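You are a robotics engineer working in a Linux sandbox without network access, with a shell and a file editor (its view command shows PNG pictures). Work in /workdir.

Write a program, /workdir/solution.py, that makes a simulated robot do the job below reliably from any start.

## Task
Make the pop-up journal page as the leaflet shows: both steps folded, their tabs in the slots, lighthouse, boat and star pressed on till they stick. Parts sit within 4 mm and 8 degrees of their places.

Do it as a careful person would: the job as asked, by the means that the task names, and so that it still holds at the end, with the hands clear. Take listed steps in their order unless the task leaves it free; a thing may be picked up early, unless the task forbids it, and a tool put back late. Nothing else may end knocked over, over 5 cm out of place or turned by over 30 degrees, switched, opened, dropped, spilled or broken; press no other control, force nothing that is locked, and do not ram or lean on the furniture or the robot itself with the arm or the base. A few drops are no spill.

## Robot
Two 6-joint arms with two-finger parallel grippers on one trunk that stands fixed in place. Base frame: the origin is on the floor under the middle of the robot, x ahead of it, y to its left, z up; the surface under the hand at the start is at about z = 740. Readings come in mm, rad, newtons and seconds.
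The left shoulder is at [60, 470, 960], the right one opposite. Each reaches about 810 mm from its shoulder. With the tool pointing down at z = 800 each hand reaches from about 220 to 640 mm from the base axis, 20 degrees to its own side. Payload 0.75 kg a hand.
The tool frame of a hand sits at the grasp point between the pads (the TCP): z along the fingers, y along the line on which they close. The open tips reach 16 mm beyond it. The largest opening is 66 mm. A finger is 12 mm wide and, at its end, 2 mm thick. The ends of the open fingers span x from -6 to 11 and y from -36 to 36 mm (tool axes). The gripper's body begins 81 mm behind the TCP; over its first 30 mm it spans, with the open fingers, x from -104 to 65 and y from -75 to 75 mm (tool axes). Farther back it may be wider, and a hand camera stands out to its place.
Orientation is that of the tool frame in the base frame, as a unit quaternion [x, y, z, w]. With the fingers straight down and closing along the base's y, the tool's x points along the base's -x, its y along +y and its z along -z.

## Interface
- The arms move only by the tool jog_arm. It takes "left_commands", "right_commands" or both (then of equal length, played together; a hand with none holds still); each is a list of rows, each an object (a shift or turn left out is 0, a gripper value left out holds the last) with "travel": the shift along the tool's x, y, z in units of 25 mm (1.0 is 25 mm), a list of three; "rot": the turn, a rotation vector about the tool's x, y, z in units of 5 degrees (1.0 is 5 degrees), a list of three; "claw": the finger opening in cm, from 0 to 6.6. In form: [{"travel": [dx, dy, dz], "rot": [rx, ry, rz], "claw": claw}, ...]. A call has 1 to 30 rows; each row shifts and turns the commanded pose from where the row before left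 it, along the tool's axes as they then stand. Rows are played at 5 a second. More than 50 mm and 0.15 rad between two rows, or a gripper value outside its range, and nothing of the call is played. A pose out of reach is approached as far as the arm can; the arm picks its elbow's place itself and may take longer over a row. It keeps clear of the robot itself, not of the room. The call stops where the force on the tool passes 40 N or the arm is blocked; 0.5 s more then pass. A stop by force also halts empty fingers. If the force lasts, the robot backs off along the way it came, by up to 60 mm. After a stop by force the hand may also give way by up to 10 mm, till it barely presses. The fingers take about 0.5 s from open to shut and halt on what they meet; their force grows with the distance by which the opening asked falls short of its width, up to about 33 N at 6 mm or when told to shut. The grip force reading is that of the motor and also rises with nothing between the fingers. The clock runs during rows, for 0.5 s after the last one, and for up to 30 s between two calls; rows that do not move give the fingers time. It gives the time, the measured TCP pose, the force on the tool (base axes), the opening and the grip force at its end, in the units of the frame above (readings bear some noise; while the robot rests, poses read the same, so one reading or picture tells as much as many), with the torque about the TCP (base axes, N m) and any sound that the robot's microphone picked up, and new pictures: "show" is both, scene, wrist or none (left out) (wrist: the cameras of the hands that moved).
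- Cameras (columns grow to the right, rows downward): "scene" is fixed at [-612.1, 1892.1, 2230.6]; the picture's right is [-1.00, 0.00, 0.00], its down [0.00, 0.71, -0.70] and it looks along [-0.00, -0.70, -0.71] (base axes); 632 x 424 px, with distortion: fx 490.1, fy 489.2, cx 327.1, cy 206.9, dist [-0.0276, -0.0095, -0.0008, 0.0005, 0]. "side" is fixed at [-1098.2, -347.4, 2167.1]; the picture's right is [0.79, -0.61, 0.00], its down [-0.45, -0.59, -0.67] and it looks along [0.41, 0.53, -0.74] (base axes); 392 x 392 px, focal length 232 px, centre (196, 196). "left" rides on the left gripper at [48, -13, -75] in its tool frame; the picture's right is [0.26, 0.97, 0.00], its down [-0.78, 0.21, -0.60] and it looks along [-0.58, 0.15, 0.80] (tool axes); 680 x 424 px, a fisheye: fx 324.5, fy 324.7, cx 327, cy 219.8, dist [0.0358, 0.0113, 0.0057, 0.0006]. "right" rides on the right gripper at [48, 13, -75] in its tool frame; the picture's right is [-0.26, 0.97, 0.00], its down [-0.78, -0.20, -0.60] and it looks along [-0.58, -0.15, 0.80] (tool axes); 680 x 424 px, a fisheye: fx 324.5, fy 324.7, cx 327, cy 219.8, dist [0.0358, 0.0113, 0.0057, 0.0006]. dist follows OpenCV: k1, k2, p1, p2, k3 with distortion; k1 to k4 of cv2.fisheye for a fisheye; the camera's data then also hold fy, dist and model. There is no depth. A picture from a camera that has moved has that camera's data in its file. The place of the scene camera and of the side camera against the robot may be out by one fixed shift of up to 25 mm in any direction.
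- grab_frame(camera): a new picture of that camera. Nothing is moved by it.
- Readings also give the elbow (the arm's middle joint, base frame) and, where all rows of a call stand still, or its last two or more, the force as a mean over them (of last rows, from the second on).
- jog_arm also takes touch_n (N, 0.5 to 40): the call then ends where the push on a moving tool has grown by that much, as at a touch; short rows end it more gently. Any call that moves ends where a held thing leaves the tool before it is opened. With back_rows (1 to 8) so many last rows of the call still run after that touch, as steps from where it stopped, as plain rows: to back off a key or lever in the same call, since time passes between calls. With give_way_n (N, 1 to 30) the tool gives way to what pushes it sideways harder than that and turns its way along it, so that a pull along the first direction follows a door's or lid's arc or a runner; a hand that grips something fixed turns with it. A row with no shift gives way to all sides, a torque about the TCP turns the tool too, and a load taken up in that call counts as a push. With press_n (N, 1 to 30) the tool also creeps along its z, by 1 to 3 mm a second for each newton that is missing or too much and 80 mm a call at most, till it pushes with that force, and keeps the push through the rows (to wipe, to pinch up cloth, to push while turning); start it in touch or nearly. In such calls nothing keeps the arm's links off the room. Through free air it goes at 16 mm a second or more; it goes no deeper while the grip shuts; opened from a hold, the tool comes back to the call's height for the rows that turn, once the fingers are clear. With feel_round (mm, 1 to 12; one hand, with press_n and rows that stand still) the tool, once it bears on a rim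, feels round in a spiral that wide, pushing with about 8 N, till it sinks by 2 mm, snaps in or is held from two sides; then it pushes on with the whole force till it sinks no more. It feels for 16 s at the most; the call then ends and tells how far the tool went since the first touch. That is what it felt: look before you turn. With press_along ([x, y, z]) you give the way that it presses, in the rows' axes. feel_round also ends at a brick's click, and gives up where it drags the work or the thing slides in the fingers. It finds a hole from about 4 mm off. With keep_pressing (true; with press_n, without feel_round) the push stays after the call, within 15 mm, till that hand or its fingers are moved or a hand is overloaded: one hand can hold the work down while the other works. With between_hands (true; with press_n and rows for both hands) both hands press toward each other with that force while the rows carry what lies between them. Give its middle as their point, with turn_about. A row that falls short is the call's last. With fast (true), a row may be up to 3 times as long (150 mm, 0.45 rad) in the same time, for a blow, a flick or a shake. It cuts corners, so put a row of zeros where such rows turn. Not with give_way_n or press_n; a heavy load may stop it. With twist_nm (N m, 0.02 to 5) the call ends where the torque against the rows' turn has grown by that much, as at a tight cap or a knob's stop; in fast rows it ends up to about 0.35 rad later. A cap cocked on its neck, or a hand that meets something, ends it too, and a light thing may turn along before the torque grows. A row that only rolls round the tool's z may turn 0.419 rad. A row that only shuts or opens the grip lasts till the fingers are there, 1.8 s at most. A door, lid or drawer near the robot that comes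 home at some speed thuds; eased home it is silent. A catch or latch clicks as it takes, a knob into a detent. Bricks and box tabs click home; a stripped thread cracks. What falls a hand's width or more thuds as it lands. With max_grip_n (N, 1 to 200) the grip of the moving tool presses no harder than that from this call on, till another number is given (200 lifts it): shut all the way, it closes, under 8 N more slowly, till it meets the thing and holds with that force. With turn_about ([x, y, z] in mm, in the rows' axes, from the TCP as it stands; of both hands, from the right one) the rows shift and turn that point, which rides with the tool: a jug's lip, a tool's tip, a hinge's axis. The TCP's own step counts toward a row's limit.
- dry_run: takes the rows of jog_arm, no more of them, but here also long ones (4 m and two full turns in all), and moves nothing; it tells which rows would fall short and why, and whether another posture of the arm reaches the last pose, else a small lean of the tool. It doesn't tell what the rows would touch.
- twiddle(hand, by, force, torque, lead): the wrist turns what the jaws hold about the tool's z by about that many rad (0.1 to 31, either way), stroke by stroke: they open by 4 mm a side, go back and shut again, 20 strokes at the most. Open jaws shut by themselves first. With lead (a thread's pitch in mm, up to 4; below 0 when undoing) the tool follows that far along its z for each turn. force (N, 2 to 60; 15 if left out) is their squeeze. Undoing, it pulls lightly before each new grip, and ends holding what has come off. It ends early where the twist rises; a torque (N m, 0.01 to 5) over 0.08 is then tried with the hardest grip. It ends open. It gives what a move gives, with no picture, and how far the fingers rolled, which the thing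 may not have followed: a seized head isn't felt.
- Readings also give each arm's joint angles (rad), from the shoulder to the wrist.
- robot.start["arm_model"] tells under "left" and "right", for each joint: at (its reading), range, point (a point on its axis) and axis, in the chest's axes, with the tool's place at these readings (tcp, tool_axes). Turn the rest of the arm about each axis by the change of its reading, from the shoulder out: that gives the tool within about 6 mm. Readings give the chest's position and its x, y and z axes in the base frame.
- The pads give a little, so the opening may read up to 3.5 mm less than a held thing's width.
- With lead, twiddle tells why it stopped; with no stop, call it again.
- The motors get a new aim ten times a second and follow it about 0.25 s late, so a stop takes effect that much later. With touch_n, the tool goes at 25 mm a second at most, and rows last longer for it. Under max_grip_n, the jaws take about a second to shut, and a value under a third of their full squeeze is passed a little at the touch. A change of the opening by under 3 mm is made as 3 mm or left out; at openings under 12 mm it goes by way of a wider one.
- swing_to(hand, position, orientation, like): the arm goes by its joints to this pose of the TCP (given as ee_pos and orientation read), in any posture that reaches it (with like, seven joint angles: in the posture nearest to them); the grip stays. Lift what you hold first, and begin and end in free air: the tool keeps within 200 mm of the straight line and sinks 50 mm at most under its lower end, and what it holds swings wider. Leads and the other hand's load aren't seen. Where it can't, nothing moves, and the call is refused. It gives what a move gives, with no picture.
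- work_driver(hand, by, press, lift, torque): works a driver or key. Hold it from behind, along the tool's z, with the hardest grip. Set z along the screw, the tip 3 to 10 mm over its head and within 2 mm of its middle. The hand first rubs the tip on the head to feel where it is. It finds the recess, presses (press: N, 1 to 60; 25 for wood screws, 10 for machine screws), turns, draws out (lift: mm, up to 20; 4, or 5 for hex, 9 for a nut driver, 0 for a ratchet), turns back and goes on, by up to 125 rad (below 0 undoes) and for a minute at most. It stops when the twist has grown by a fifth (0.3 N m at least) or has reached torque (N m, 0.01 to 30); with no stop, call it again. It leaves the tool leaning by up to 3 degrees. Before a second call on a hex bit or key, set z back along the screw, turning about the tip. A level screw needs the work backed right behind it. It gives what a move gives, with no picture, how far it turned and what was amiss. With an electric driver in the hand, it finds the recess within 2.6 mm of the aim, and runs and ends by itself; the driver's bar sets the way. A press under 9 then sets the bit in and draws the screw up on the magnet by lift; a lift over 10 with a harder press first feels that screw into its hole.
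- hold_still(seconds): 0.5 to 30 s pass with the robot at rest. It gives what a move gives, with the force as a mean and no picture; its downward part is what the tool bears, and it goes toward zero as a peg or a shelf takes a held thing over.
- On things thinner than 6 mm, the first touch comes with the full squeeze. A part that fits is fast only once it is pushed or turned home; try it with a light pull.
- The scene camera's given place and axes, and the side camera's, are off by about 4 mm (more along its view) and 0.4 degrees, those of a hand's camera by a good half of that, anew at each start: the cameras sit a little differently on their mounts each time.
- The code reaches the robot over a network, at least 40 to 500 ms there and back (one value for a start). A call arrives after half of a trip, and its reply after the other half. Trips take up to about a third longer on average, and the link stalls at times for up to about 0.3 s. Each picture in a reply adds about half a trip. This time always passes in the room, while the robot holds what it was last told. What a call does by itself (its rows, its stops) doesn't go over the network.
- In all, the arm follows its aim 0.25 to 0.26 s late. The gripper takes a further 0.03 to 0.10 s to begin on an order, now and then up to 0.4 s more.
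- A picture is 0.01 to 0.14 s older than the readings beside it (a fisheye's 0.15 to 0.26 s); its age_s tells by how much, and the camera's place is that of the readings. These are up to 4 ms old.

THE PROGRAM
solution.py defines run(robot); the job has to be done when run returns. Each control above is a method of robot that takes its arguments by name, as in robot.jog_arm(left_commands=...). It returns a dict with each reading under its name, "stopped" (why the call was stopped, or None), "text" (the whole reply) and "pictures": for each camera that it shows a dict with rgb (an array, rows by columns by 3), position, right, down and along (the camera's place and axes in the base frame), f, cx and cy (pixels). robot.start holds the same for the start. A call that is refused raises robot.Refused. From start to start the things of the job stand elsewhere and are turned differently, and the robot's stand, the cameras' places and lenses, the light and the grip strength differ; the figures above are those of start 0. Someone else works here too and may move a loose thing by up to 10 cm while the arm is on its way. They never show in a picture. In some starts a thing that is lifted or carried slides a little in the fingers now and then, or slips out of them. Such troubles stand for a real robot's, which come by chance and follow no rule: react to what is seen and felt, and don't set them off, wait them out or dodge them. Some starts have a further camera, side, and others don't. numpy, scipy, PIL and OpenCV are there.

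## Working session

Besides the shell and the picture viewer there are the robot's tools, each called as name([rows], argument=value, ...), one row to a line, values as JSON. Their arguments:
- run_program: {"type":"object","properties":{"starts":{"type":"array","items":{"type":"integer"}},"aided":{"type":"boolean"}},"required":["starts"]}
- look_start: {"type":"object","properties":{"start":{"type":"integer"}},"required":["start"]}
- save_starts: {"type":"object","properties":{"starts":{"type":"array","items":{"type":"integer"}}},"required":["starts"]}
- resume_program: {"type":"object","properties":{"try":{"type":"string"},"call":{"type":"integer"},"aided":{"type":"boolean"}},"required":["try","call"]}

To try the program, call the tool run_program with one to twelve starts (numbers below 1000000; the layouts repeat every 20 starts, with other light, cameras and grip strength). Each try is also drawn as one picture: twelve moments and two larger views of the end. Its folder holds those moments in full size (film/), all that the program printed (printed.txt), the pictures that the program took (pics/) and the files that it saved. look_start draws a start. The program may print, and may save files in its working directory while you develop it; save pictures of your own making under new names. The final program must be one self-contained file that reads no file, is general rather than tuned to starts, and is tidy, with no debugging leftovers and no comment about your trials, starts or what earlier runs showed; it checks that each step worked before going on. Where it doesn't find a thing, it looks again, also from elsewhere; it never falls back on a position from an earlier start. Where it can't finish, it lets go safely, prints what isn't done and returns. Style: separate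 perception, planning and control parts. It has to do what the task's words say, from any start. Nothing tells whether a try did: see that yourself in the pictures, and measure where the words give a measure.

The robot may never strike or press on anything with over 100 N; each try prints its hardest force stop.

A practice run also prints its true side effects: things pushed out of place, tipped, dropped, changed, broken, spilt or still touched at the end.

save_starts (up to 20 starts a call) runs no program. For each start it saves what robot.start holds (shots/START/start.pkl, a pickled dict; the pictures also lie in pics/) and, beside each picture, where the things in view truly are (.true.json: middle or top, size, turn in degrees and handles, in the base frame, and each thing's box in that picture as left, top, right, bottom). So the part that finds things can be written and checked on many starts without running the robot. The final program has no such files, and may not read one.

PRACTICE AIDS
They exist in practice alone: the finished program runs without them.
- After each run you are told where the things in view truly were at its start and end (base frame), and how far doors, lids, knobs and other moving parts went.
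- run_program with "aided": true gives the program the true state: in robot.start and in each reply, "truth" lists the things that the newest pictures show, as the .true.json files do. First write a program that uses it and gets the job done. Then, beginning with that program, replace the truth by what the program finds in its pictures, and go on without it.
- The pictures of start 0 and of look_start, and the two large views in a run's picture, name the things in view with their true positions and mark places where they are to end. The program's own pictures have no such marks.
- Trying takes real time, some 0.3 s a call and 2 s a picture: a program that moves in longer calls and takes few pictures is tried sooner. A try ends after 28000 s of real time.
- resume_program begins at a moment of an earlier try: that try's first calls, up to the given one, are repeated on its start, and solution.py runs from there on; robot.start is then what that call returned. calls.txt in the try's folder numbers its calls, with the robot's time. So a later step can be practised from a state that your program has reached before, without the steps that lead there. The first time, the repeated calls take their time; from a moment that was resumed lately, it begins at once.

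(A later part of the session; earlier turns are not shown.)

```bash
cd /workdir && cat src/b_vision.py src/b_vision2.py
```

```text
# ======================================================================================
# Perception
# ======================================================================================

OTHER, MAT, PAPER, WOOD, DARK, BLUE = range(6)


class Picture:
    """A hand camera's picture, with its fisheye lens and each pixel's material."""

    def __init__(self, data):
        self.rgb = np.asarray(data["rgb"]).astype(np.float32)
        self.focal = vec(data["f"], data.get("fy", data["f"]))
        self.centre = vec(data["cx"], data["cy"])
        self.dist = np.asarray(data["dist"], float)
        self.read_pose = Pose(data["position"],
                              squared_up(np.column_stack([data["right"], data["down"], data["along"]])))
        self.grey = self.rgb.mean(axis=2)
        self.material = self._materials()
        self.pose = None        # the camera in the kit frame, once known
        self.shows_page = False
        self._tones = {}

    def _materials(self):
        """Sorts pixels by colour, judged against the green mat so that the light doesn't matter."""
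        log = np.log(cv2.GaussianBlur(self.rgb, (0, 0), 1.0) + 4)
        green = log[..., 1] - 0.5 * (log[..., 0] + log[..., 2])
        cool = log[..., 2] - log[..., 0]
        level = log[..., 2]
        seed = (green > 0.09) & (cool > -0.05) & (log[..., 1] > math.log(55))
        material = np.full(green.shape, OTHER, np.uint8)
        if seed.sum() < 500:
            self.green = self.cool = self.level = np.zeros_like(green)
            return material
        mat_green = np.median(green[seed])
        self.green, self.cool = green - mat_green, cool - np.median(cool[seed])
        self.level = level - np.median(level[seed])
        material[(self.green < -0.09) & (self.cool > -0.3) & (self.level > 0.2)] = PAPER
        material[(self.cool < -0.3) & (self.level > -0.4)] = WOOD
        material[self.cool - self.green > 0.35] = BLUE
        material[(self.green < -0.08) & (self.level < -0.4)] = DARK
        material[(self.green > -0.07) & (self.cool > -0.2) & (self.level > -0.7)] = MAT
        return material

    def tones(self, blur):
        """Lightness, warmth and greenness, on scales that the light's strength doesn't change."""
        if blur not in self._tones:
            mix = np.float32([[0.17, 0.17, 0.17], [1.0, 0.0, -1.0], [-0.75, 1.5, -0.75]])
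            self._tones[blur] = cv2.GaussianBlur(np.log(self.rgb + 25) @ mix.T, (0, 0), 0.8 * blur)
        return self._tones[blur]

    def _bend(self, angle):
        a2, k = angle * angle, self.dist
        return 1 + a2 * (k[0] + a2 * (k[1] + a2 * (k[2] + a2 * k[3])))

    def project(self, points, pose=None):
        pose = pose or self.pose
        local = (np.asarray(points, float) - pose.p) @ pose.R
        radius = np.hypot(local[..., 0], local[..., 1]) + 1e-9
        angle = np.arctan2(radius, local[..., 2])
        return local[..., :2] * (angle * self._bend(angle) / radius)[..., None] * self.focal + self.centre

    def inside(self, pixels, margin=3):
        rows, columns = self.grey.shape
        u, v = pixels[..., 0], pixels[..., 1]
        return (u >= margin) & (u < columns - 1 - margin) & (v >= margin) & (v < rows - 1 - margin)

    def sample(self, image, pixels):
        return map_coordinates(image, [pixels[..., 1], pixels[..., 0]], order=1, mode="nearest")

    def material_at(self, pixels):
        rows, columns = self.grey.shape
        u = np.clip(np.rint(pixels[..., 0]).astype(int), 0, columns - 1)
        v = np.clip(np.rint(pixels[..., 1]).astype(int), 0, rows - 1)
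        return np.where(self.inside(pixels, 1), self.material[v, u], OTHER)


class Edges:
    """Points along model edges.  Seen from the camera, an edge's bright side is on its left."""

    def __init__(self):
        self.points, self.along, self.kinds = [], [], []

    def add(self, corners, kind, spacing=4.0):
        corners = np.asarray(corners, float)
        for a, b in zip(corners[:-1], corners[1:]):
            count = max(1, int(np.linalg.norm(b - a) / spacing))
            for i in range(count):
                self.points.append(a + (b - a) * (i + 0.5) / count)
                self.along.append(unit(b - a))
                self.kinds.append(kind)
        return self

    def add_flat(self, corners, z, kind, spacing=4.0):
        return self.add([(x, y, z) for x, y in corners], kind, spacing)


def kit_edges(flat_steps):
    """The edges of the page, and the slots and strips of the steps that still lie flat."""
    edges = Edges()
    px, py = PAGE_HALF
    roots = [step.y + side * step.half_width for step in (LOW, TALL) for side in (-1, 1)]
    edges.add_flat([(px, roots[3]), (px, py), (-px, py), (-px, -py), (px, -py), (px, roots[0])], 0.0, "paper", 3.0)
    edges.add_flat([(px, roots[1]), (px, roots[2])], 0.0, "paper", 3.0)
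    for step in flat_steps:
        y, w, x, end = step.y, step.half_width, step.slot_x, step.flat_end
        sx, sy = SLOT_HALF
        edges.add_flat([(x - sx, y - sy + 1), (x - sx, y + sy - 1)], 0.0, "slot", 2.0)
        edges.add_flat([(x + sx, y + sy - 1), (x + sx, y - sy + 1)], 0.0, "slot", 2.0)
        edges.add_flat([(x - 1, y + sy), (x + 1, y + sy)], 0.0, "slot", 1.0)
        edges.add_flat([(x + 1, y - sy), (x - 1, y - sy)], 0.0, "slot", 1.0)
        edges.add_flat([(px, y - w), (end, y - w), (end, y - TAB_HALF)], -0.15, "paper")
        edges.add_flat([(end, y + TAB_HALF), (end, y + w), (px, y + w)], -0.15, "paper")
    return edges


def match_edges(picture, pose, edges, reach):
    """Finds each edge point in the picture within reach px of where pose puts it.

    Returns which were found, their pixels and the edges' normals there.
    """
    points, kinds = np.array(edges.points), np.array(edges.kinds)[:, None]
    pixels = picture.project(points, pose)
    tangent = unit(picture.project(points + 0.1 * np.array(edges.along), pose) - pixels + 1e-9)
    normal = np.column_stack([tangent[:, 1], -tangent[:, 0]])
    offsets = np.arange(-reach - 6, reach + 6.01, 0.5)
    line = pixels[:, None] + offsets[None, :, None] * normal[:, None]
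    slope = gaussian_filter1d(picture.sample(picture.grey, line), 1.5, axis=1, order=1)
    material = picture.material_at(line)

    def beside(px, *wanted):
        return np.isin(np.roll(material, -int(2 * px), axis=1), wanted)

    fitting = (kinds == "paper") & beside(2.5, PAPER) & ~beside(5, BLUE) & (beside(-3, MAT) | beside(-5, MAT))
    fitting |= (kinds == "slot") & beside(5, PAPER) & (reach < 5)
    fitting |= (kinds == "finger") & beside(3, PAPER, MAT, WOOD) & beside(-3, DARK)
    fitting &= (np.abs(offsets) <= reach) & picture.inside(line) & (slope > 2)
    fitting &= (slope >= np.roll(slope, 1, axis=1)) & (slope >= np.roll(slope, -1, axis=1))
    score = np.where(fitting, slope * np.exp(-0.5 * (offsets / reach) ** 2), 0)
    rows, best = np.arange(len(points)), score.argmax(axis=1)
    found = (score[rows, best] > 0) & ((points - pose.p) @ pose.R[:, 2] > 5)
    before, peak, after = slope[rows, best - 1], slope[rows, best], slope[rows, best + 1]
    fraction = np.clip(0.5 * (before - after) / np.minimum(before - 2 * peak + after, -1e-6), -0.5, 0.5)
    return found, pixels + (offsets[best] + 0.5 * fraction)[:, None] * normal, normal


@dataclass
class Fit:
    pose: Pose
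    information: np.ndarray     # of a nudge of the pose, from the picture alone
    directions: np.ndarray      # of the edges at those of their points that were found where the pose puts them

    @property
    def support(self):
        return len(self.directions)

    @property
    def crosswise_support(self):
        """The support of the edges along x or of those along y, whichever is less."""
        return (np.abs(self.directions[:, :2]) > 0.7).sum(axis=0).min()


POSE_STEPS = vec(0.01, 0.01, 0.01, 1e-4, 1e-4, 1e-4)
SLIDE = vec(1, 1, 0, 0, 0, 1 / 150)                 # how a pose spreads for each mm that the page may have slid
WIDEST_SPREAD = vec(20, 20, 15, 0.08, 0.08, 0.08)
REACHES = (40, 28, 18, 10, 6, 4, 2.5)


def fit_camera(picture, guess, edges, reaches, spread):
    """Moves the camera from guess (good to about spread) till the model's edges lie on the picture's."""
    points, change = np.array(edges.points), np.zeros(6)
    for reach in reaches:
        found, pixels, normal = match_edges(picture, guess.nudged(change), edges, reach)
        scale = max(0.4, reach / 6)

        def misses(c):
            return ((picture.project(points[found], guess.nudged(c)) - pixels[found]) * normal[found]).sum(axis=1)

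        change, information = solve(
            lambda c: np.concatenate([softened(misses(c), scale) / (1.5 * scale), c / spread]), change, POSE_STEPS)
    return Fit(guess.nudged(change), information - np.diag(spread ** -2.0),
               np.array(edges.along)[found][np.abs(misses(change)) < 0.7])


def finger_edges(opening):
    """The fingers' outlines near their tips, in the tool frame."""
    edges = Edges()
    for sign in (1, -1):
        mirror = vec(1, sign, 1)
        front, back = (TIP.p + (d * TIP_HALF, opening / 2, 0) for d in (1, -1))
        outer = front + (0, 2.34, 0)
        outer_way, back_way = vec(0.204, 0.42, -1), vec(-0.356, 0.098, -1)
        for line in ([outer + 20 * outer_way, outer + 2 * outer_way], [back + 3 * back_way, back + 40 * back_way],
                     [front - (2, 0, 0), back + (2, 0, 0)]):
            edges.add((np.array(line) * mirror)[::-sign], "finger", 1.5)
    return edges


def find_kit(picture, flat_steps):
    """The page's rough pose in the frame that the picture is placed in, searched for all over the plane z = 0."""
    cell, half, pad = 5.0, 450.0, 56
    gx, gy = np.meshgrid(*[np.arange(-half, half, cell)] * 2, indexing="ij")
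    ground = np.stack([gx + picture.pose.p[0], gy + picture.pose.p[1], 0 * gx], axis=-1)
    seen = picture.material_at(picture.project(ground))
    seen[(ground - picture.pose.p) @ picture.pose.R[:, 2] < 20] = OTHER
    on_mat, on_paper = (np.pad((seen == m).astype(np.float32), pad) for m in (MAT, PAPER))
    tx, ty = np.meshgrid(*[np.arange(-pad, pad + 1) * cell] * 2, indexing="ij")
    best = (-np.inf, None)
    for yaw in range(-45, 46, 3):
        x, y, _ = np.tensordot(about(Z, -yaw), np.stack([tx, ty, 0 * tx]), 1)
        paper = (np.abs(x) < PAGE_HALF[0]) & (np.abs(y) < PAGE_HALF[1])
        for step in flat_steps:
            paper |= (x > 0) & (x < step.flat_end) & (np.abs(y - step.y) < step.half_width)
        rim = (cv2.dilate(paper.astype(np.uint8), np.ones((11, 11))) > 0) & ~paper
        score = (cv2.matchTemplate(on_mat, (2.0 * rim - 2.0 * paper).astype(np.float32), cv2.TM_CCORR)
                 + cv2.matchTemplate(on_paper, (1.0 * paper - 2.0 * rim).astype(np.float32), cv2.TM_CCORR))
        i, j = np.unravel_index(score.argmax(), score.shape)
        if score[i, j] > best[0]:
            best = (score[i, j], Pose(ground[i, j], about(Z, yaw)))
    return best[1]


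def locate(picture, flat_steps, spread=WIDEST_SPREAD):
    """Places a picture against the page: within spread of its pose so far, or wherever it fits clearly better."""
    edges, afresh = kit_edges(flat_steps), find_kit(picture, flat_steps).inverse() @ picture.pose
    best = None
    for guess, first, slid in ((picture.pose, 4, 0), (picture.pose, 2, 5), (picture.pose, 0, 10), (afresh, 0, 20)):
        fit = fit_camera(picture, guess, edges, REACHES[first:], np.minimum(spread + slid * SLIDE, WIDEST_SPREAD))
        if best is None or fit.support > 1.15 * best.support:
            best = fit
    return best


# ---- outlines of the parts and the steps

WARMER, BLUER = vec(0, 1, -0.5), vec(-0.4, -1, -0.3)    # how a cutout and the star differ in tone from what is round them


def pieces(corners, length=9.0):
    """A chain of corners, cut into short lines."""
    corners, lines = np.asarray(corners, float), []
    for a, b in zip(corners[:-1], corners[1:]):
        cuts = np.linspace(a, b, math.ceil(np.linalg.norm(b - a) / length) + 1)
        lines += zip(cuts[:-1], cuts[1:])
    return lines


def contrasts(picture, lines, blur, tint):
    """How much more of the tint there is left of each line than right of it; with no tint, how much the sides differ."""
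    ends = picture.project(lines).astype(np.float32)
    along = ends[..., 1, :] - ends[..., 0, :]
    across = unit(along + 1e-4)[..., None, ::-1] * np.float32([blur, -blur])
    points = ends[..., :1, :] + along[..., None, :] * np.linspace(0.1, 0.9, 5, dtype=np.float32)[:, None]
    left, right = (cv2.remap(picture.tones(blur), (points + side * across).reshape(len(lines), -1, 2), None,
                             cv2.INTER_LINEAR, borderMode=cv2.BORDER_REPLICATE) for side in (1, -1))
    difference = (left - right).reshape(*lines.shape[:2], 5, 3).mean(axis=2)
    return (np.linalg.norm(difference, axis=-1) if tint is None else difference @ tint) * picture.inside(ends).all(axis=-1)


def trace(picture, outline, start, spread, coarsest, tint=None):
    """Searches about start for the values at which outline(values) best lies on colour edges.

    A population of guesses is bred while the picture, blurred by coarsest px at first, gets sharper; that is
    repeated till the best result has come up twice.  Returns it and the share of the outline that is on an edge.
    """
    random, start, spread = np.random.default_rng(0), vec(*start), vec(*spread)
    weights = np.linalg.norm(np.diff(picture.project(outline(start[None])[0]), axis=1)[:, 0], axis=1) + 8
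    weights /= weights.sum()

    def breed():
        guesses = random.normal(size=(3000, len(start)))
        for blur, scatter in zip(np.repeat(np.geomspace(coarsest, 1.2, 5), 6), np.geomspace(0.3, 0.01, 30)):
            contrast = contrasts(picture, outline(start + guesses * spread), blur, tint)
            costs = 0.01 * (guesses ** 2).sum(axis=1) - np.arcsinh(contrast / 0.1) @ weights
            order = np.argsort(costs)
            best = guesses[order[:40]]
            a, b, c = best[random.integers(len(best), size=(3, 360))]
            guesses = np.vstack([best, a + 0.6 * (b - c) + scatter * random.normal(size=a.shape)])
        return costs[order[0]], start + best[0] * spread, float((contrast[order[0]] > 0.07) @ weights)

    results = [breed()]
    while len(results) < 2 or (len(results) < 6 and results[1][0] > results[0][0] + 0.02):
        results = sorted(results + [breed()], key=lambda result: result[0])
    return results[0][1:]


def trace_part(picture, lines, tint, guess, spread, coarsest=4.0, pivot=(0, 0, 0)):
    """The pose of a stiff thing with these lines, and how surely it is seen.

    The guess is good to about spread: mm along and degrees about its own axes, at the pivot.
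    """
    lines, guess = np.array(lines) - pivot, guess @ Pose(pivot)

    def outline(values):
        turns = Rotation.from_rotvec(values[:, 3:], degrees=True).as_matrix()
        return guess.apply((lines.reshape(-1, 3) @ turns.transpose(0, 2, 1) + values[:, None, :3])).reshape(-1, *lines.shape)

    values, share = trace(picture, outline, np.zeros(6), spread, coarsest, tint)
    return guess @ Pose(values[:3], turn(np.radians(values[3:]))) @ Pose(-vec(*pivot)), share


def cutout_lines(part, eye, with_rim=False):
    """A cutout's silhouette from a point in front of it, in its frame; with_rim, also the front edge of its rim."""
    ring = [vec(0, -y, z) for y, z in part.profile] + [vec(0, y, z) for y, z in part.profile[::-1] if y]
    sides = list(zip(ring, ring[1:] + ring[:1]))
    depths = [X * CARD / 2 * np.sign((eye - a) @ np.cross(X, b - a)) for a, b in sides]
    lines = []
    for (a, b), depth, before in zip(sides, depths, depths[-1:] + depths):
        lines += pieces([a + before, a + depth, b + depth])
        if with_rim and depth[0] > 0:
            lines += pieces([b - depth, a - depth])
    return lines


def star_lines(up_to):
    """The edges of the star's two squares, as far as they lie right of a line across it."""
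    def at(degrees, radius, z):
        return about(Z, degrees) @ vec(radius, 0, z)

    notch = STAR_POINT * math.cos(math.radians(45)) / math.cos(math.radians(22.5))
    lines = pieces([at(degrees, STAR_POINT, 0.6) for degrees in range(45, 406, 90)], 11)
    for degrees in range(0, 360, 90):
        lines += pieces([at(degrees - 22.5, notch, 0), at(degrees, STAR_POINT, 0), at(degrees + 22.5, notch, 0)], 13)
    return np.array([line for line in lines if max(line[0][1], line[1][1]) < up_to])


def see_cutout(picture, part, guess, spread, in_holder=False):
    """A cutout from in front.  Its holder hides its foot; on the page the lower end of its colours stands out most."""
    lines = [(a, b) for a, b in cutout_lines(part, guess.inverse().apply(picture.pose.p)) if min(a[2], b[2]) > 10]
    if not in_holder:
        y, z = part.coloured_foot
        lines += pieces([(-CARD / 2, y, z), (-CARD / 2, -y, z)], 6)
    return trace_part(picture, lines, WARMER, guess, spread)


def see_held_cutout(picture, part, guess):
    """A cutout in the fingers, by what shows of it, nearly edge on, under their tips."""
    eye, tip = guess.inverse().apply(picture.pose.p), vec(0, part.step.side * (TIP_HALF + 3), part.grip_z)
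    under = part.step.side * np.cross(X, tip - eye)
    lines = [(a, b) for a, b in cutout_lines(part, eye, with_rim=part is LIGHTHOUSE) if min((a - eye) @ under, (b - eye) @ under) > 0]
    return trace_part(picture, lines, WARMER, guess, (1, 4, 1.2, 3, 1.5, 1.5), 2.5, (0, 0, part.grip_z))


def see_star(picture, guess, spread, bend=(0, 0.1), up_to=math.inf, tint=BLUER):
    """The star's pose if it were stretched out from its far point along its middle third, and how surely it is seen.

    The guess is good to about spread; the far third droops by bend: so many degrees, give or take so many.
    """
    lines, point = star_lines(up_to) + STAR_POINT * Y, guess @ Pose(-STAR_POINT * Y)
    far = np.minimum(lines[..., 1], STAR_POINT - STAR_BENDS).reshape(-1, 1)

    def outline(values):
        droop = np.radians(values[:, None, 6:])
        bent = lines.reshape(-1, 3) + far * ((np.cos(droop) - 1) * Y + np.sin(droop) * Z)
        turns = Rotation.from_rotvec(values[:, 3:6], degrees=True).as_matrix()
        return point.apply(bent @ turns.transpose(0, 2, 1) + values[:, None, :3]).reshape(-1, *lines.shape)

    values, share = trace(picture, outline, (0,) * 6 + bend[:1], spread + bend[1:], 4.0, tint)
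    return point @ Pose(values[:3], turn(np.radians(values[3:6]))) @ Pose(STAR_POINT * Y), share


def see_waiting(picture, part, guess, doubt):
    """A part in its holder, within about doubt mm of the guess."""
    if part is STAR:
        return see_star(picture, guess, (doubt, doubt, 1.0, 1, 1, 3 + doubt / 5), tint=None if doubt < 10 else BLUER)
    return see_cutout(picture, part, guess, (doubt, doubt, 0.5, 1, 3, 1 + doubt / 5), in_holder=True)


CREASED = (65, 55, 45), (15, 15, 18)    # the angles of a strip's creases in three states, and how far its panels may stray
SPRUNG = (78, 65, 45), (15, 20, 22)
LATCHED = (88, 91, 90), (5, 1, 5)


def see_step(picture, step, start, spread):
    """The angles of a strip's three creases, and how surely they are seen."""
    cuts = np.linspace(0, 1, 5)[:, None]
    across = np.linspace(-1, 1, 6)[:, None] * step.half_width * step.side * Y

    def outline(headings):
        corners = step.corners(np.diff(headings, prepend=0))
        panels = corners[:, :-1, None] + cuts * np.diff(corners, axis=1)[:, :, None]
        chains = [panels + across[-1], panels[:, 1:2] + across[0], corners[:, 1:3, None] + across]
        return np.concatenate([np.stack([chain[:, :, :-1], chain[:, :, 1:]], axis=3).reshape(len(headings), -1, 2, 3)
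                               for chain in chains], axis=1)

    headings, share = trace(picture, outline, np.cumsum(start), spread, 5.0)
    return np.diff(headings, prepend=0), share
```

```bash
cd /workdir && cat src/c_model.py src/d_plan.py
```

```text
# ======================================================================================
# The arm's model, learnt from the pictures
# ======================================================================================

JOINTS = [0, 1, 3, 4, 5, 6]     # of the seven readings; the third is no joint


class Kinematics:
    """The arm as its readings have it, in the base frame."""

    def __init__(self, start, hand):
        model, chest = start["arm_model"][hand], Pose(start["chest position"], np.array(start["chest axes"]).T)
        self.rest = np.array(model["at"])[JOINTS]
        self.limits = np.array(model["range"])[JOINTS]
        self.points = chest.apply(np.array(model["point"])[JOINTS])
        self.axes = unit(np.array(model["axis"])[JOINTS]) @ chest.R.T
        self.tool = chest @ Pose(model["tcp"], squared_up(np.array(model["tool_axes"]).T))

    def chain(self, q):
        """The tool's pose, and a point on and the direction of each joint's axis."""
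        p, R = np.zeros(3), np.eye(3)
        points, axes = np.empty((6, 3)), np.empty((6, 3))
        for k in range(6):
            points[k], axes[k] = R @ self.points[k] + p, R @ self.axes[k]
            R = R @ turn((q[k] - self.rest[k]) * self.axes[k])
            p = points[k] - R @ self.points[k]
        return Pose(p, R) @ self.tool, points, axes

    def pose(self, q):
        return self.chain(q)[0]

    def jacobian(self, q):
        tool, points, axes = self.chain(q)
        return tool, np.vstack([np.cross(axes, tool.p - points).T, axes.T])

    def joints(self, pose, near):
        """The joint angles for a pose, or None where it is out of reach."""
        q, weights = near.copy(), vec(1, 1, 1, 200, 200, 200)
        for _ in range(60):
            tool, jacobian = self.jacobian(q)
            error, jacobian = pose.minus(tool) * weights, jacobian * weights[:, None]
            if np.abs(error).max() < 0.01:
                return q
            change = np.linalg.solve(jacobian.T @ jacobian + 2 * np.eye(6), jacobian.T @ error)
            q += change * min(1.0, 0.3 / np.abs(change).max())
        return None

    def joints_read(self, q, pose):
        """Blends the rounded joint readings with the finer reading of the tool's pose."""
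        weights = 1 / vec(0.1, 0.1, 0.1, 1e-3, 1e-3, 1e-3)
        tool, jacobian = self.jacobian(q)
        jacobian = jacobian * weights[:, None]
        return q + np.linalg.solve(jacobian.T @ jacobian + np.eye(6) / 8e-4 ** 2,
                                   jacobian.T @ (pose.minus(tool) * weights))

    def weight_torques(self, q):
        """Roughly what the links' weight puts on each joint (N m)."""
        tool, points, axes = self.chain(q)
        places = np.array([(points[1] + points[2]) / 2, (points[2] + points[3]) / 2, (points[3] + points[4]) / 2,
                           points[5], tool.apply((-10, 0, -125))])
        masses = vec(0.9, 0.35, 0.41, 0.2, 0.6)
        levers = np.array([masses[k:] @ (places[k:] - points[j]) for j, k in enumerate((0, 0, 1, 2, 3, 4))])
        return -9.81e-3 * (levers[:, 1] * axes[:, 0] - levers[:, 0] * axes[:, 1])


class Calibration:
    """Maps joint readings to the hand's true pose in the kit frame.

    A Kalman filter learns the page's place, each joint's offset, gain, sag and play, and the camera's seat.
    """
    KIT, OFFSET, GAIN, SAG, PLAY, SEAT = (slice(6 * k, 6 * k + 6) for k in range(6))
    SPREAD = np.concatenate([
        vec(60, 60, 20, 0.005, 0.005, 0.15), vec(0.03, 0.025, 0.03, 0.06, 0.04, 0.06), np.full(6, 0.005),
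        1e-3 * vec(0.1, 0.7, 1.5, 5, 5, 5), 1e-3 * vec(0.3, 0.3, 0.4, 1.5, 0.8, 1.2),
        vec(2.5, 1.5, 3.5, 0.004, 0.004, 0.004)])
    SCATTER = vec(0.2, 0.2, 0.2, 1.2e-3, 1.2e-3, 1.2e-3)    # of a sighting about the model

    def __init__(self, kinematics, kit, seat):
        self.kinematics, self.base, self.seat = kinematics, kit.inverse(), seat
        self.values = np.zeros(len(self.SPREAD))
        self.covariance = np.diag(self.SPREAD ** 2)

    def _base(self, values):
        return Pose(values[0:3], turn(values[3:6])) @ self.base

    def _joint_errors(self, values, q, weight, ways):
        return (values[self.OFFSET] + values[self.GAIN] * (q - self.kinematics.rest)
                + values[self.SAG] * weight + values[self.PLAY] * ways)

    def _tool(self, values, q, weight, ways):
        return self._base(values) @ self.kinematics.pose(q + self._joint_errors(values, q, weight, ways))

    def _camera(self, values, q, weight, ways):
        return self._tool(values, q, weight, ways) @ self.seat.nudged(values[self.SEAT])

    def kit(self):
        """The kit's pose in the base frame."""
        return self._base(self.values).inverse()

    def tip(self, q, ways=0):
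        return self._tool(self.values, q, self.kinematics.weight_torques(q), ways) @ TIP

    def camera(self, q, ways=0):
        return self._camera(self.values, q, self.kinematics.weight_torques(q), ways)

    def camera_spread(self, q):
        """How far off camera(q) may be, as a nudge."""
        weight = self.kinematics.weight_torques(q)
        camera = self._camera(self.values, q, weight, 0)
        slopes = np.array([self._camera(self.values + step, q, weight, 0).minus(camera)
                           for step in np.diag(self.SPREAD * 1e-3)]).T / (self.SPREAD * 1e-3)
        return np.sqrt(np.diag(slopes @ self.covariance @ slopes.T) + self.SCATTER ** 2)

    def joints(self, tip, near):
        """The joint readings at which the fingertips truly have this pose, or None."""
        errors = self._joint_errors(self.values, near, self.kinematics.weight_torques(near), 0)
        true = self.kinematics.joints(self.kit() @ tip @ TIP.inverse(), near + errors)
        if true is None:
            return None
        q = true - errors
        return true - self._joint_errors(self.values, q, self.kinematics.weight_torques(q), 0)

    @classmethod
    def _root(cls, information):
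        covariance = np.linalg.inv(information + np.diag(vec(1e-4, 1e-4, 1e-4, 1, 1, 1))) + np.diag(cls.SCATTER ** 2)
        return np.linalg.cholesky(np.linalg.inv(covariance)).T

    def _learn(self, predict, fit):
        mean, prior, root = self.values, np.linalg.cholesky(np.linalg.inv(self.covariance)).T, self._root(fit.information)
        self.values, information = solve(
            lambda values: np.concatenate([prior @ (values - mean), root @ predict(values).minus(fit.pose)]),
            mean, self.SPREAD * 1e-3)
        self.covariance = np.linalg.inv(information)

    def camera_seat(self):
        return self.seat.nudged(self.values[self.SEAT])

    def add_seat(self, fit):
        """Takes in where the fingers' outlines put the camera on the hand."""
        self._learn(lambda values: self.seat.nudged(values[self.SEAT]), fit)

    def add(self, q, ways, fit):
        """Takes in where the page's edges put the camera."""
        weight = self.kinematics.weight_torques(q)
        self._learn(lambda values: self._camera(values, q, weight, ways), fit)

    def loosen(self, shift):
        """Allows for the page having slid by about this much."""
        self.covariance[self.KIT, self.KIT] += np.diag(shift * SLIDE) ** 2

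    def move_kit(self, kit):
        """The page has been found at another pose, given in the kit frame so far."""
        place = Pose(self.values[0:3], turn(self.values[3:6]))
        self.base = place.inverse() @ kit.inverse() @ place @ self.base


class Servos:
    """How far each joint's command must lead it (rad) for its weight, its friction and a push."""
    STIFFNESS = vec(43, 265, 227, 78, 37, 10.4)             # N m per rad
    SAG = 1e-3 * vec(0, -2.55, -4.8, 0, 0, 0)               # per N m of weight
    FRICTION = 1e-3 * vec(4.4, 4.0, 8.7, 3.4, 2.7, 6.2)
    LOAD_FRICTION = 1e-3 * vec(0, 1.1, 0, 0, 0, 0)          # per N m of weight

    @classmethod
    def lead(cls, weight, ways, torques):
        return cls.SAG * weight + ways * (cls.FRICTION + cls.LOAD_FRICTION * np.abs(weight)) + torques / cls.STIFFNESS


# ======================================================================================
# Planning: poses of the fingertips in the kit frame
# ======================================================================================

CREASING = ((13, 108, 8), (10, 32, 102), (72, 34, 24), (36, 52, 42))     # angles of the creases that a strip is led through
LEAST_BACK = 62.0               # from this angle of the back crease on, the open hand can come down astride the strip
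HOLD_FORCE, PIN_FORCE, STAR_FORCE = 18.0, 15.0, 20.0     # N
HELD_LEAN = 6.0                 # a cutout that is let go at this lean tips toward its step
TRAVEL_Z = 165.0                # fingertips above this pass over everything on the board


def hand_axes(azimuth, lean, roll=0.0):
    """Tool axes of a hand whose fingers point down and, by lean, toward the azimuth (degrees)."""
    return about(Z, azimuth) @ about(Y, -lean) @ np.diag([-1.0, 1.0, -1.0]) @ about(Z, roll)


def from_side(side, lean, roll=0.0):
    """Tool axes of a hand that comes in from its own side, its fingers closing along x."""
    return hand_axes(-90 * side, lean, roll * side)


def placed(axes, feature, point):
    """The pose that puts a feature, given from the fingertips in tool axes, on a point."""
    return Pose(vec(*point) - axes @ vec(*feature), axes)


def in_xz(degrees):
    return vec(math.cos(math.radians(degrees)), 0, math.sin(math.radians(degrees)))


def park_pose(side):
    return Pose((30, 330 * side, 250), hand_axes(0, 0))


def survey_poses(side):
    """Views from which a hand looks for the page."""
    return [Pose((x, y * side, 175), hand_axes(0, 0)) for x, y in ((40, 70), (0, 160), (110, 160), (0, -10), (110, 0), (-70, 70))]


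def calibration_poses(side):
    return [Pose((20, 60 * side, 120), hand_axes(0, 0)), Pose((100, 90 * side, 100), from_side(side, 30)),
            Pose((170, 80 * side, 60), from_side(side, 35, -20))]


def hold_pose(step, x, y, lean):
    """The other hand's fingertips on the page while a step is worked on."""
    return placed(hand_axes(106 * step.side, lean), (TIP_HALF, 0, 0), (x, y, 0))


def folding_hold(step):
    return hold_pose(step, *step.hold)


def pressing_hold(step):
    return hold_pose(step, -25, -92 * step.side, 41)


def flick_pose(step, x, z, tilt=8.0):
    """The corner of the open hand's far finger at the strip's end, beside the tab."""
    return placed(from_side(step.side, 36, -tilt), (TIP_HALF, step.side * FULL_OPENING / 2, 0),
                  (x, step.y + step.side * (step.half_width - 10), z))


def lifting_poses(step, touch, shapes):
    """The far finger, which touches the flat strip's end at this point, drags the end up through these shapes."""
    ends = [touch + step.corners(folds)[3] - step.corners((0, 0, 0))[3] for folds in shapes]
    return [flick_pose(step, x, z, max(8, 0.25 * sum(folds))) for (x, _, z), folds in zip(ends, shapes)]


def raising_poses(step):
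    """The far finger, from under the strip's end, stands its top and face panels up."""
    points = [step.corners((0, top, 2))[3] - 18 * in_xz(max(72, top)) for top in (12, 30, 45, 60, 75)]
    return [flick_pose(step, x, z, 20) for x, _, z in points]


def pinch_pose(step, folds, back_off=0.0):
    """The fingertips on the face panel, coming over its free end."""
    heading = sum(folds)
    point = step.corners(folds)[2] + (step.pinch + back_off) * in_xz(heading) + (0, 16 * step.side, 0)
    return Pose(point, about(Y, 90 - heading) @ from_side(step.side, 10))


def creasing_poses(step, start, end):
    start, end = vec(*start), vec(*end)
    return [pinch_pose(step, start + (end - start) * k / 12) for k in range(1, 13)]


def over_strip(step, x, z):
    return Pose((x, step.y + 10 * step.side, z), from_side(step.side, 20))


def push_over_poses(step, angle):
    """The shut fingers push the back panel over from behind, up to this angle."""
    way = [vec(1.4, 0, 0.48), vec(0.77, 0, 0.48)] + [0.81 * in_xz(a) for a in np.linspace(62, angle, 4)]
    return [over_strip(step, HINGE_X + step.height * x, step.height * z) for x, _, z in way]


def astride(step, far_x, z, opening):
    """The hand astride the step, its far fingertip at far_x."""
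    return over_strip(step, far_x - opening / 2, z)


def tucking_poses(step, back):
    """The open hand comes down astride a creased strip: its near finger bends the face down, its far one rights the back."""
    folds, h = (back, 57, 44), step.height
    corners = step.corners(folds)
    x, _, z = corners[2] + step.landing * in_xz(sum(folds))
    clear = corners[1, 0] + 7
    way = [(x + FULL_OPENING, 2.3 * h), (x + FULL_OPENING, z - 4), (clear, h + 6), (clear, h), (clear - 2, 0.8 * h),
           (HINGE_X + 9, 0.65 * h), (HINGE_X + 3, 0.54 * h), (HINGE_X + 1, 0.42 * h), (HINGE_X + 1, step.tuck_z[0]),
           (HINGE_X + 1, step.tuck_z[1])]
    return [astride(step, x, z, FULL_OPENING) for x, z in way]


def step_view(step):
    return Pose((50, step.y + 75 * step.side, 85), from_side(step.side, 25))


def step_grip(step):
    """The fingertips round a folded step, near the page's middle line."""
    return Pose((step.slot_x + step.depth / 2, step.y - 15 * step.side, 0.4 * step.height), from_side(step.side, 10))


def part_view(at):
    """A view of a part that stands at this pose."""
    return Pose(at.p, flattened(at).R) @ Pose((-65, 0, 105), hand_axes(0, 0))


def lookouts(at):
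    """Views of the board all round a part's holder."""
    return [Pose(at.p * (1, 1, 0) + (x, y, 175), hand_axes(0, 0)) for x, y in ((-70, 0), (-70, 70), (-70, -70), (10, 0))]


def upright(part, cutout):
    """A cutout's pose, stood upright about the point at which it is taken."""
    return placed(flattened(cutout).R, part.grip_z * Z, cutout.apply(part.grip_z * Z))


def cutout_grip(part):
    """The fingertips in a cutout's frame."""
    return Pose((0, 0, part.grip_z), from_side(part.step.side, 10))


def cutout_leaning(part, face_lean):
    """A cutout in front of its place, leaning on the top edge of a face that itself leans by so much."""
    height = part.step.height
    lean = max(face_lean + 6, math.degrees(math.atan(math.tan(math.radians(HELD_LEAN)) + 3.5 / height)))
    gap = height * (math.tan(math.radians(lean)) - math.tan(math.radians(face_lean)))
    return Pose(vec(*part.place) - gap * X, about(Y, lean))


def cutout_landing(part, face_lean, back_off=0.0, z=0.0):
    """A held cutout with its foot at that place, a little more upright so that its gum stays off the edge."""
    return Pose(cutout_leaning(part, face_lean).p + (-back_off, 0, z), about(Y, max(HELD_LEAN, face_lean + 2)))


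def round_step(step, z, lean=0.0):
    """The hand astride a step and its cutout, leaning toward the step's back by so much."""
    return Pose((step.slot_x + step.depth / 2, step.y, 0), about(Y, lean)) @ Pose(z * Z, from_side(step.side, 35))


def round_cutout(part, cutout, z):
    """The upright hand astride a step and the cutout that leans on it, whose nearer side tells where the step's top is."""
    step, half_width = part.step, part.profile[1][0]
    edge = cutout.apply([(0, half_width, step.height), (0, -half_width, step.height)])[:, 0].max()
    return round_step(step, z).shifted(max(0.0, edge - part.place[0]) * min(1.0, z / step.height) * X)


def squeezes(step):
    """Heights and forces (N): a gentle squeeze near its foot rights a cutout, firm ones press all of its gum on."""
    return (step.righting_z, 3.0), (11.0, 25.0), (step.height / 2 + 2, 25.0)


def star_axes(pitch):
    """Tool axes of a hand that comes from the left, pitched down this far, one finger over the other."""
    return hand_axes(-90, 90 - pitch, -90)


def in_yz(degrees):
    return vec(0, math.cos(math.radians(degrees)), math.sin(math.radians(degrees)))


def star_grip(back_off=0.0):
    """The fingertips round the star's left point, in its frame."""
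    return placed(star_axes(32), (0, 2, -9), (0, STAR_POINT + 0.5 + back_off, 0))


def star_tipped(degrees):
    """The fingertips as they tip the star up over its block's far edge, in its frame at rest."""
    return placed(star_axes(32), (0, 0, -9), (STAR_POINT + 0.5) * Y + 46 * (in_yz(degrees) - Y))


STAR_HANGS = Pose((0, STAR_POINT - 8.6, 0), about(X, -49) @ star_axes(41))      # the fingertips in the carried star's frame


def star_hover(z):
    """The star as it hangs in the fingers, its far point this high over where that belongs."""
    return placed(about(X, 49), -STAR_POINT * Y, vec(*STAR.place) + (0, -STAR_POINT, z))


def star_landing(touch):
    """From where the star's far point touches the page, the fingertips bend the rest down after it."""
    return [touch.shifted(49 * (in_yz(degrees) - in_yz(49))) for degrees in (49, 40, 30, 21, 13)]


def star_view():
    return Pose((-40, 15, 75), hand_axes(82, 20, 85))


def star_pin():
    """The right hand's fingertips on the star's far half."""
    return Pose(vec(*STAR.place) + (0, -16, 1.6), hand_axes(80, 27, 90))


def star_press(star, y=0.0):
    """The left hand's fingertips on a star that lies at this pose."""
    return Pose((star.p[0], star.p[1] + y, STAR.place[2] + 0.6), hand_axes(0, 0))


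def uses_after(step):
    """What the hands do nearest to the robot's body once a step is folded: side, pose and downward force."""
    if step is TALL:
        return [(1, folding_hold(LOW), HOLD_FORCE)]
    return [(-1, pressing_hold(TALL), HOLD_FORCE), (1, pressing_hold(LOW), HOLD_FORCE), (-1, star_pin(), PIN_FORCE),
            (1, star_landing(star_hover(0) @ STAR_HANGS)[-1], 0.0), (1, star_press(Pose(STAR.place)), STAR_FORCE)]
```

```bash
cd /workdir && cat src/e_control.py src/g_run.py
```

```text
# ======================================================================================
# Control
# ======================================================================================

ROW_SHIFT, ROW_TURN, CALL_ROWS = 25.0, math.radians(5), 30     # units and size of a jog_arm call
LEAST_ELBOW = 0.42              # rad; straighter than this the arm is at the end of its reach
LEAST_WRIST = 0.12
MOST_BIAS = vec(5, 5, 5, 0.025, 0.025, 0.025)
TABLE_Z = 750.0                 # about the page's height in the base frame


class Arm:
    """One arm, moved by the true pose of its fingertips in the kit frame."""

    def __init__(self, robot, hand, kit):
        self.robot, self.hand, self.partner = robot, hand, None
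        self.side = 1.0 if hand == "left" else -1.0
        self.kinematics = Kinematics(robot.start, hand)
        self.clicks = 0
        self.ways = np.zeros(6)
        self.read(robot.start)
        self.command = self.read_pose       # what the robot has been told, in its own terms
        self.goal = self.q                  # the joint readings that are wanted
        self.bias = np.zeros(6)             # what the commands lack beyond the servos' model
        self.push = np.zeros(3)             # the force that the fingertips are to exert
        seat = self.read_pose.inverse() @ Picture(robot.start["pictures"][hand]).read_pose
        self.calibration = Calibration(self.kinematics, kit, seat)
        self.home = kit                     # where this arm first found the page

    # ---- readings

    def read(self, reply):
        def value(name):
            return np.array(reply[f"{self.hand}_{name}"], float)

        self.read_pose = Pose(value("ee_pos"), Rotation.from_quat(value("orientation")).as_matrix())
        self.q = self.kinematics.joints_read(value("joint angles")[JOINTS], self.read_pose)
        self.force = value("contact_force")
        self.opening = float(value("grip_width"))
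        self.reply = reply

    @property
    def tip(self):
        return self.calibration.tip(self.q, self.ways)

    @property
    def aim(self):
        """Where the fingertips are meant to be."""
        return self.calibration.tip(self.goal)

    @property
    def holds_card(self):
        """Whether the shut fingers have a card between them."""
        return 0.15 < self.opening < 4

    @property
    def page(self):
        """How far the page has slid and turned since this arm was calibrated."""
        return flattened(self.home.inverse() @ self.calibration.kit())

    def expect_page(self, kit):
        """Takes in where the other arm has the page, if that is further off than the arms' errors explain."""
        slid = flattened(self.calibration.kit().inverse() @ kit)
        if np.linalg.norm(slid.p) > 35 or abs(yaw_of(slid)) > 12:
            self.calibration.move_kit(slid)

    # ---- paths, as lists of joint readings, one for each row

    def usable(self, q):
        low, high = self.kinematics.limits.T
        return (q is not None and q[2] > LEAST_ELBOW and q[4] > LEAST_WRIST
                and bool(np.all((q > low + 0.05) & (q < high - 0.05))))

    def posture(self, tip):
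        """The joint readings for a pose of the fingertips, with the wrist bent the usual way."""
        seed = self.kinematics.rest.copy()
        seed[[1, 2, 3, 4]] = 0.5, 1.2, 0.0, 1.3
        for roll in (0.0, 2.0, -2.0):
            seed[5] = roll
            q = self.calibration.joints(tip, seed)
            if q is not None:
                if q[4] < 0:
                    q[[3, 4, 5]] = q[3] + math.pi, -q[4], q[5] + math.pi
                q = self.calibration.joints(tip, (q + math.pi) % (2 * math.pi) - math.pi)
                if self.usable(q):
                    return q
        return None

    def room(self, tip, force=0.0):
        """How far the hand's command stays from the robot's body as the fingertips press down at a pose."""
        q = self.posture(tip)
        if q is None:
            raise Trouble(f"the {self.hand} arm can't reach {tip.p.round()}")
        corners = (self._command(q, 0, -force * Z) @ TIP).apply(HAND_CORNERS)
        return (corners[:, 0] - np.interp(corners[:, 2], *BODY_FRONT)).min()

    def line(self, tips, speed, spin=30.0, start=None):
        """A path straight through poses of the fingertips, at mm and degrees a second."""
        q = self.goal if start is None else start
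        here, path = self.calibration.tip(q), []
        for tip in tips:
            change = tip.minus(here)
            rows = max(1, math.ceil(5 * max(np.linalg.norm(change[:3]) / speed,
                                            math.degrees(np.linalg.norm(change[3:])) / spin)))
            for k in range(1, rows + 1):
                q = self.calibration.joints(here.nudged(change * k / rows), q)
                if not self.usable(q):
                    raise Trouble(f"the {self.hand} arm can't reach {tip.p.round()}")
                path.append(q)
            here = tip
        return path

    def sweep(self, q, start=None):
        """A path on which the joints turn evenly to q."""
        start = self.goal if start is None else start
        poses = [self.kinematics.pose(start + (q - start) * k / 10) for k in range(11)]
        steps = np.array([b.minus(a) for a, b in zip(poses, poses[1:])])
        rows = math.ceil(10 * max(np.linalg.norm(steps[:, :3], axis=1).max() / 25,
                                  np.linalg.norm(steps[:, 3:], axis=1).max() / 0.11, 0.1))
        return [start + (q - start) * k / rows for k in range(1, rows + 1)]

    # ---- playing paths

    def _command(self, q, ways=0, push=(0, 0, 0)):
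        tool, points, axes = self.kinematics.chain(q)
        torques = 1e-3 * np.cross(axes, tool.apply(TIP.p) - points) @ self.calibration.kit().R @ push
        return self.kinematics.pose(q + Servos.lead(self.kinematics.weight_torques(q), ways, torques)).nudged(self.bias)

    def commands(self, path, push):
        """What to tell the robot for a path, over which the fingertips' push changes evenly to the one given."""
        commands, reached = [], self.goal.copy()
        for k, q in enumerate(path, 1):
            moving = np.abs(q - reached) > 5e-4
            self.ways[moving], reached[moving] = np.sign(q - reached)[moving], q[moving]
            commands.append(self._command(q, self.ways, self.push + (push - self.push) * k / len(path)))
        self.goal, self.push = path[-1], push
        return commands

    def _row(self, command, opening):
        local = self.command.inverse() @ command
        self.command = command
        row = {"travel": (local.p / ROW_SHIFT).tolist(), "rot": (rotvec_of(local.R) / ROW_TURN).tolist()}
        return row if opening is None else {**row, "claw": opening / 10}

    def play(self, commands, openings=(), **options):
        """Plays commanded poses, with the openings that go with the first of them."""
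        waiting = list(zip_longest(commands, openings))
        while waiting:
            rows = [self._row(*entry) for entry in waiting[:CALL_ROWS]]
            reply = self.robot.jog_arm(**{f"{self.hand}_commands": rows}, **options)
            self.read(reply)
            self.clicks += "click" in str(reply.get("heard"))
            reason = reply["stopped"] or next((reply[key] for key in reply if "out of reach" in key), None)
            played = len(rows)
            if reason:
                self.command = self._command(self.q)
                self.partner.take_up(reply)
                if "left the tool" not in reason:
                    self.goal, self.push = self.q, np.zeros(3)
                    raise Trouble(f"the {self.hand} arm was stopped: {reason}")
                played = int(re.search(r"row (\d+)", reason).group(1)) - 1
            waiting = waiting[played:]

    def take_up(self, reply):
        """A stop of the other arm also halts this one where it is: it takes up its push again."""
        self.read(reply)
        self.command = self._command(self.q)
        if self.push.any():
            self.follow([self.goal], self.push)

    def wait(self, rows=1, **options):
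        self.play([self.command] * rows, **options)

    def follow(self, path, push=(0, 0, 0), opening=None, evenly=False, free=False, **options):
        """Plays a path, going to an opening at once or evenly along it.

        In free air the arm learns its bias from where it comes to rest.
        """
        commands, openings = self.commands(path, vec(*push)), [] if opening is None else [opening]
        if evenly:
            openings = np.linspace(min(self.opening, FULL_OPENING), opening, len(path) + 1)[1:].tolist()
        self.play(commands + commands[-1:], openings, **options)
        if free:
            miss = np.clip(self.kinematics.pose(self.goal).minus(self.read_pose), -MOST_BIAS, MOST_BIAS)
            self.bias = np.clip(self.bias + 0.5 * miss, -MOST_BIAS, MOST_BIAS)

    def restart(self):
        """Tells the robot anew where the hand is to be, so that its command is known."""
        pose = self.read_pose.shifted((0, 0, 10))
        self.read(self.robot.swing_to(hand=self.hand, position=pose.p.tolist(),
                                      orientation=Rotation.from_matrix(pose.R).as_quat().tolist()))
        self.command, self.goal, self.push = pose, self.q, np.zeros(3)

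    def settle(self, within=1.0, axes=(1, 1, 1), tries=8):
        """Makes up, in free air, for what the last move fell short or overshot by."""
        aim, goal = self.aim, self.goal
        for k in range(tries):
            if np.linalg.norm((self.tip.p - aim.p) * axes) < within * (1 + k / tries):
                return
            self.goal = self.q
            self.follow([goal], free=True)

    def move(self, *tips, speed=80.0, spin=30.0, **options):
        self.follow(self.line(tips, speed, spin), **options)

    def swing(self, tip, **options):
        q = self.posture(tip)
        if q is None:
            raise Trouble(f"the {self.hand} arm can't reach {tip.p.round()}")
        self.follow(self.sweep(q), free=True, **options)

    def grip(self, opening, force=None):
        options = {} if force is None else {"max_grip_n": force}
        self.play([self.command] * 2, [opening], **options)

    # ---- the hand's camera

    def snap(self):
        """A picture at rest, placed by the calibration."""
        before = self.q
        self.wait(show="wrist")
        if np.abs(self.q - before).max() > 2.5e-3:
            self.wait(2, show="wrist")
        picture = Picture(self.reply["pictures"][self.hand])
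        picture.pose = self.calibration.camera(self.q, self.ways)
        return picture

    def look(self, flat_steps, slid=3.0, least_support=45):
        """A picture at rest.  If the page's edges show well in it, they place it and renew the page's place."""
        picture = self.snap()
        spread = self.calibration.camera_spread(self.q) + slid * SLIDE
        fit = locate(picture, flat_steps, 3 * spread)
        if fit.support >= least_support and fit.crosswise_support >= 12:
            moved = np.abs(fit.pose.minus(picture.pose) / spread)[SLIDE > 0].max() > 4
            self.calibration.loosen(100.0 if moved else slid)
            self.calibration.add(self.q, self.ways, fit)
            picture.pose, picture.shows_page = self.calibration.camera(self.q, self.ways), True
        return picture

    def find_fingers(self, picture):
        fit = fit_camera(picture, self.calibration.camera_seat(), finger_edges(self.opening), (16, 10, 6, 3, 2),
                         Calibration.SPREAD[Calibration.SEAT])
        if fit.support >= 40:
            self.calibration.add_seat(fit)


def run(robot):
    job = Job(robot)
    stages = [("finding the page", job.calibrate), ("the tall step", lambda: job.fold(TALL)),
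              ("the low step", lambda: job.fold(LOW)), ("the lighthouse", lambda: job.mount_cutout(LIGHTHOUSE)),
              ("the boat", lambda: job.mount_cutout(BOAT)), ("the star", job.mount_star)]
    failures = (Trouble, robot.Refused, np.linalg.LinAlgError)
    try:
        while stages:
            stages[0][1]()
            stages.pop(0)
        print("The page is done.")
    except failures as failure:
        print(f"Stopped: {failure}.  Not done: {', '.join(name for name, _ in stages)}.")
    for arm in job.arms.values():
        try:
            job.let_go(arm)
        except failures as failure:
            print(f"The {arm.hand} hand is not clear: {failure}.")
```

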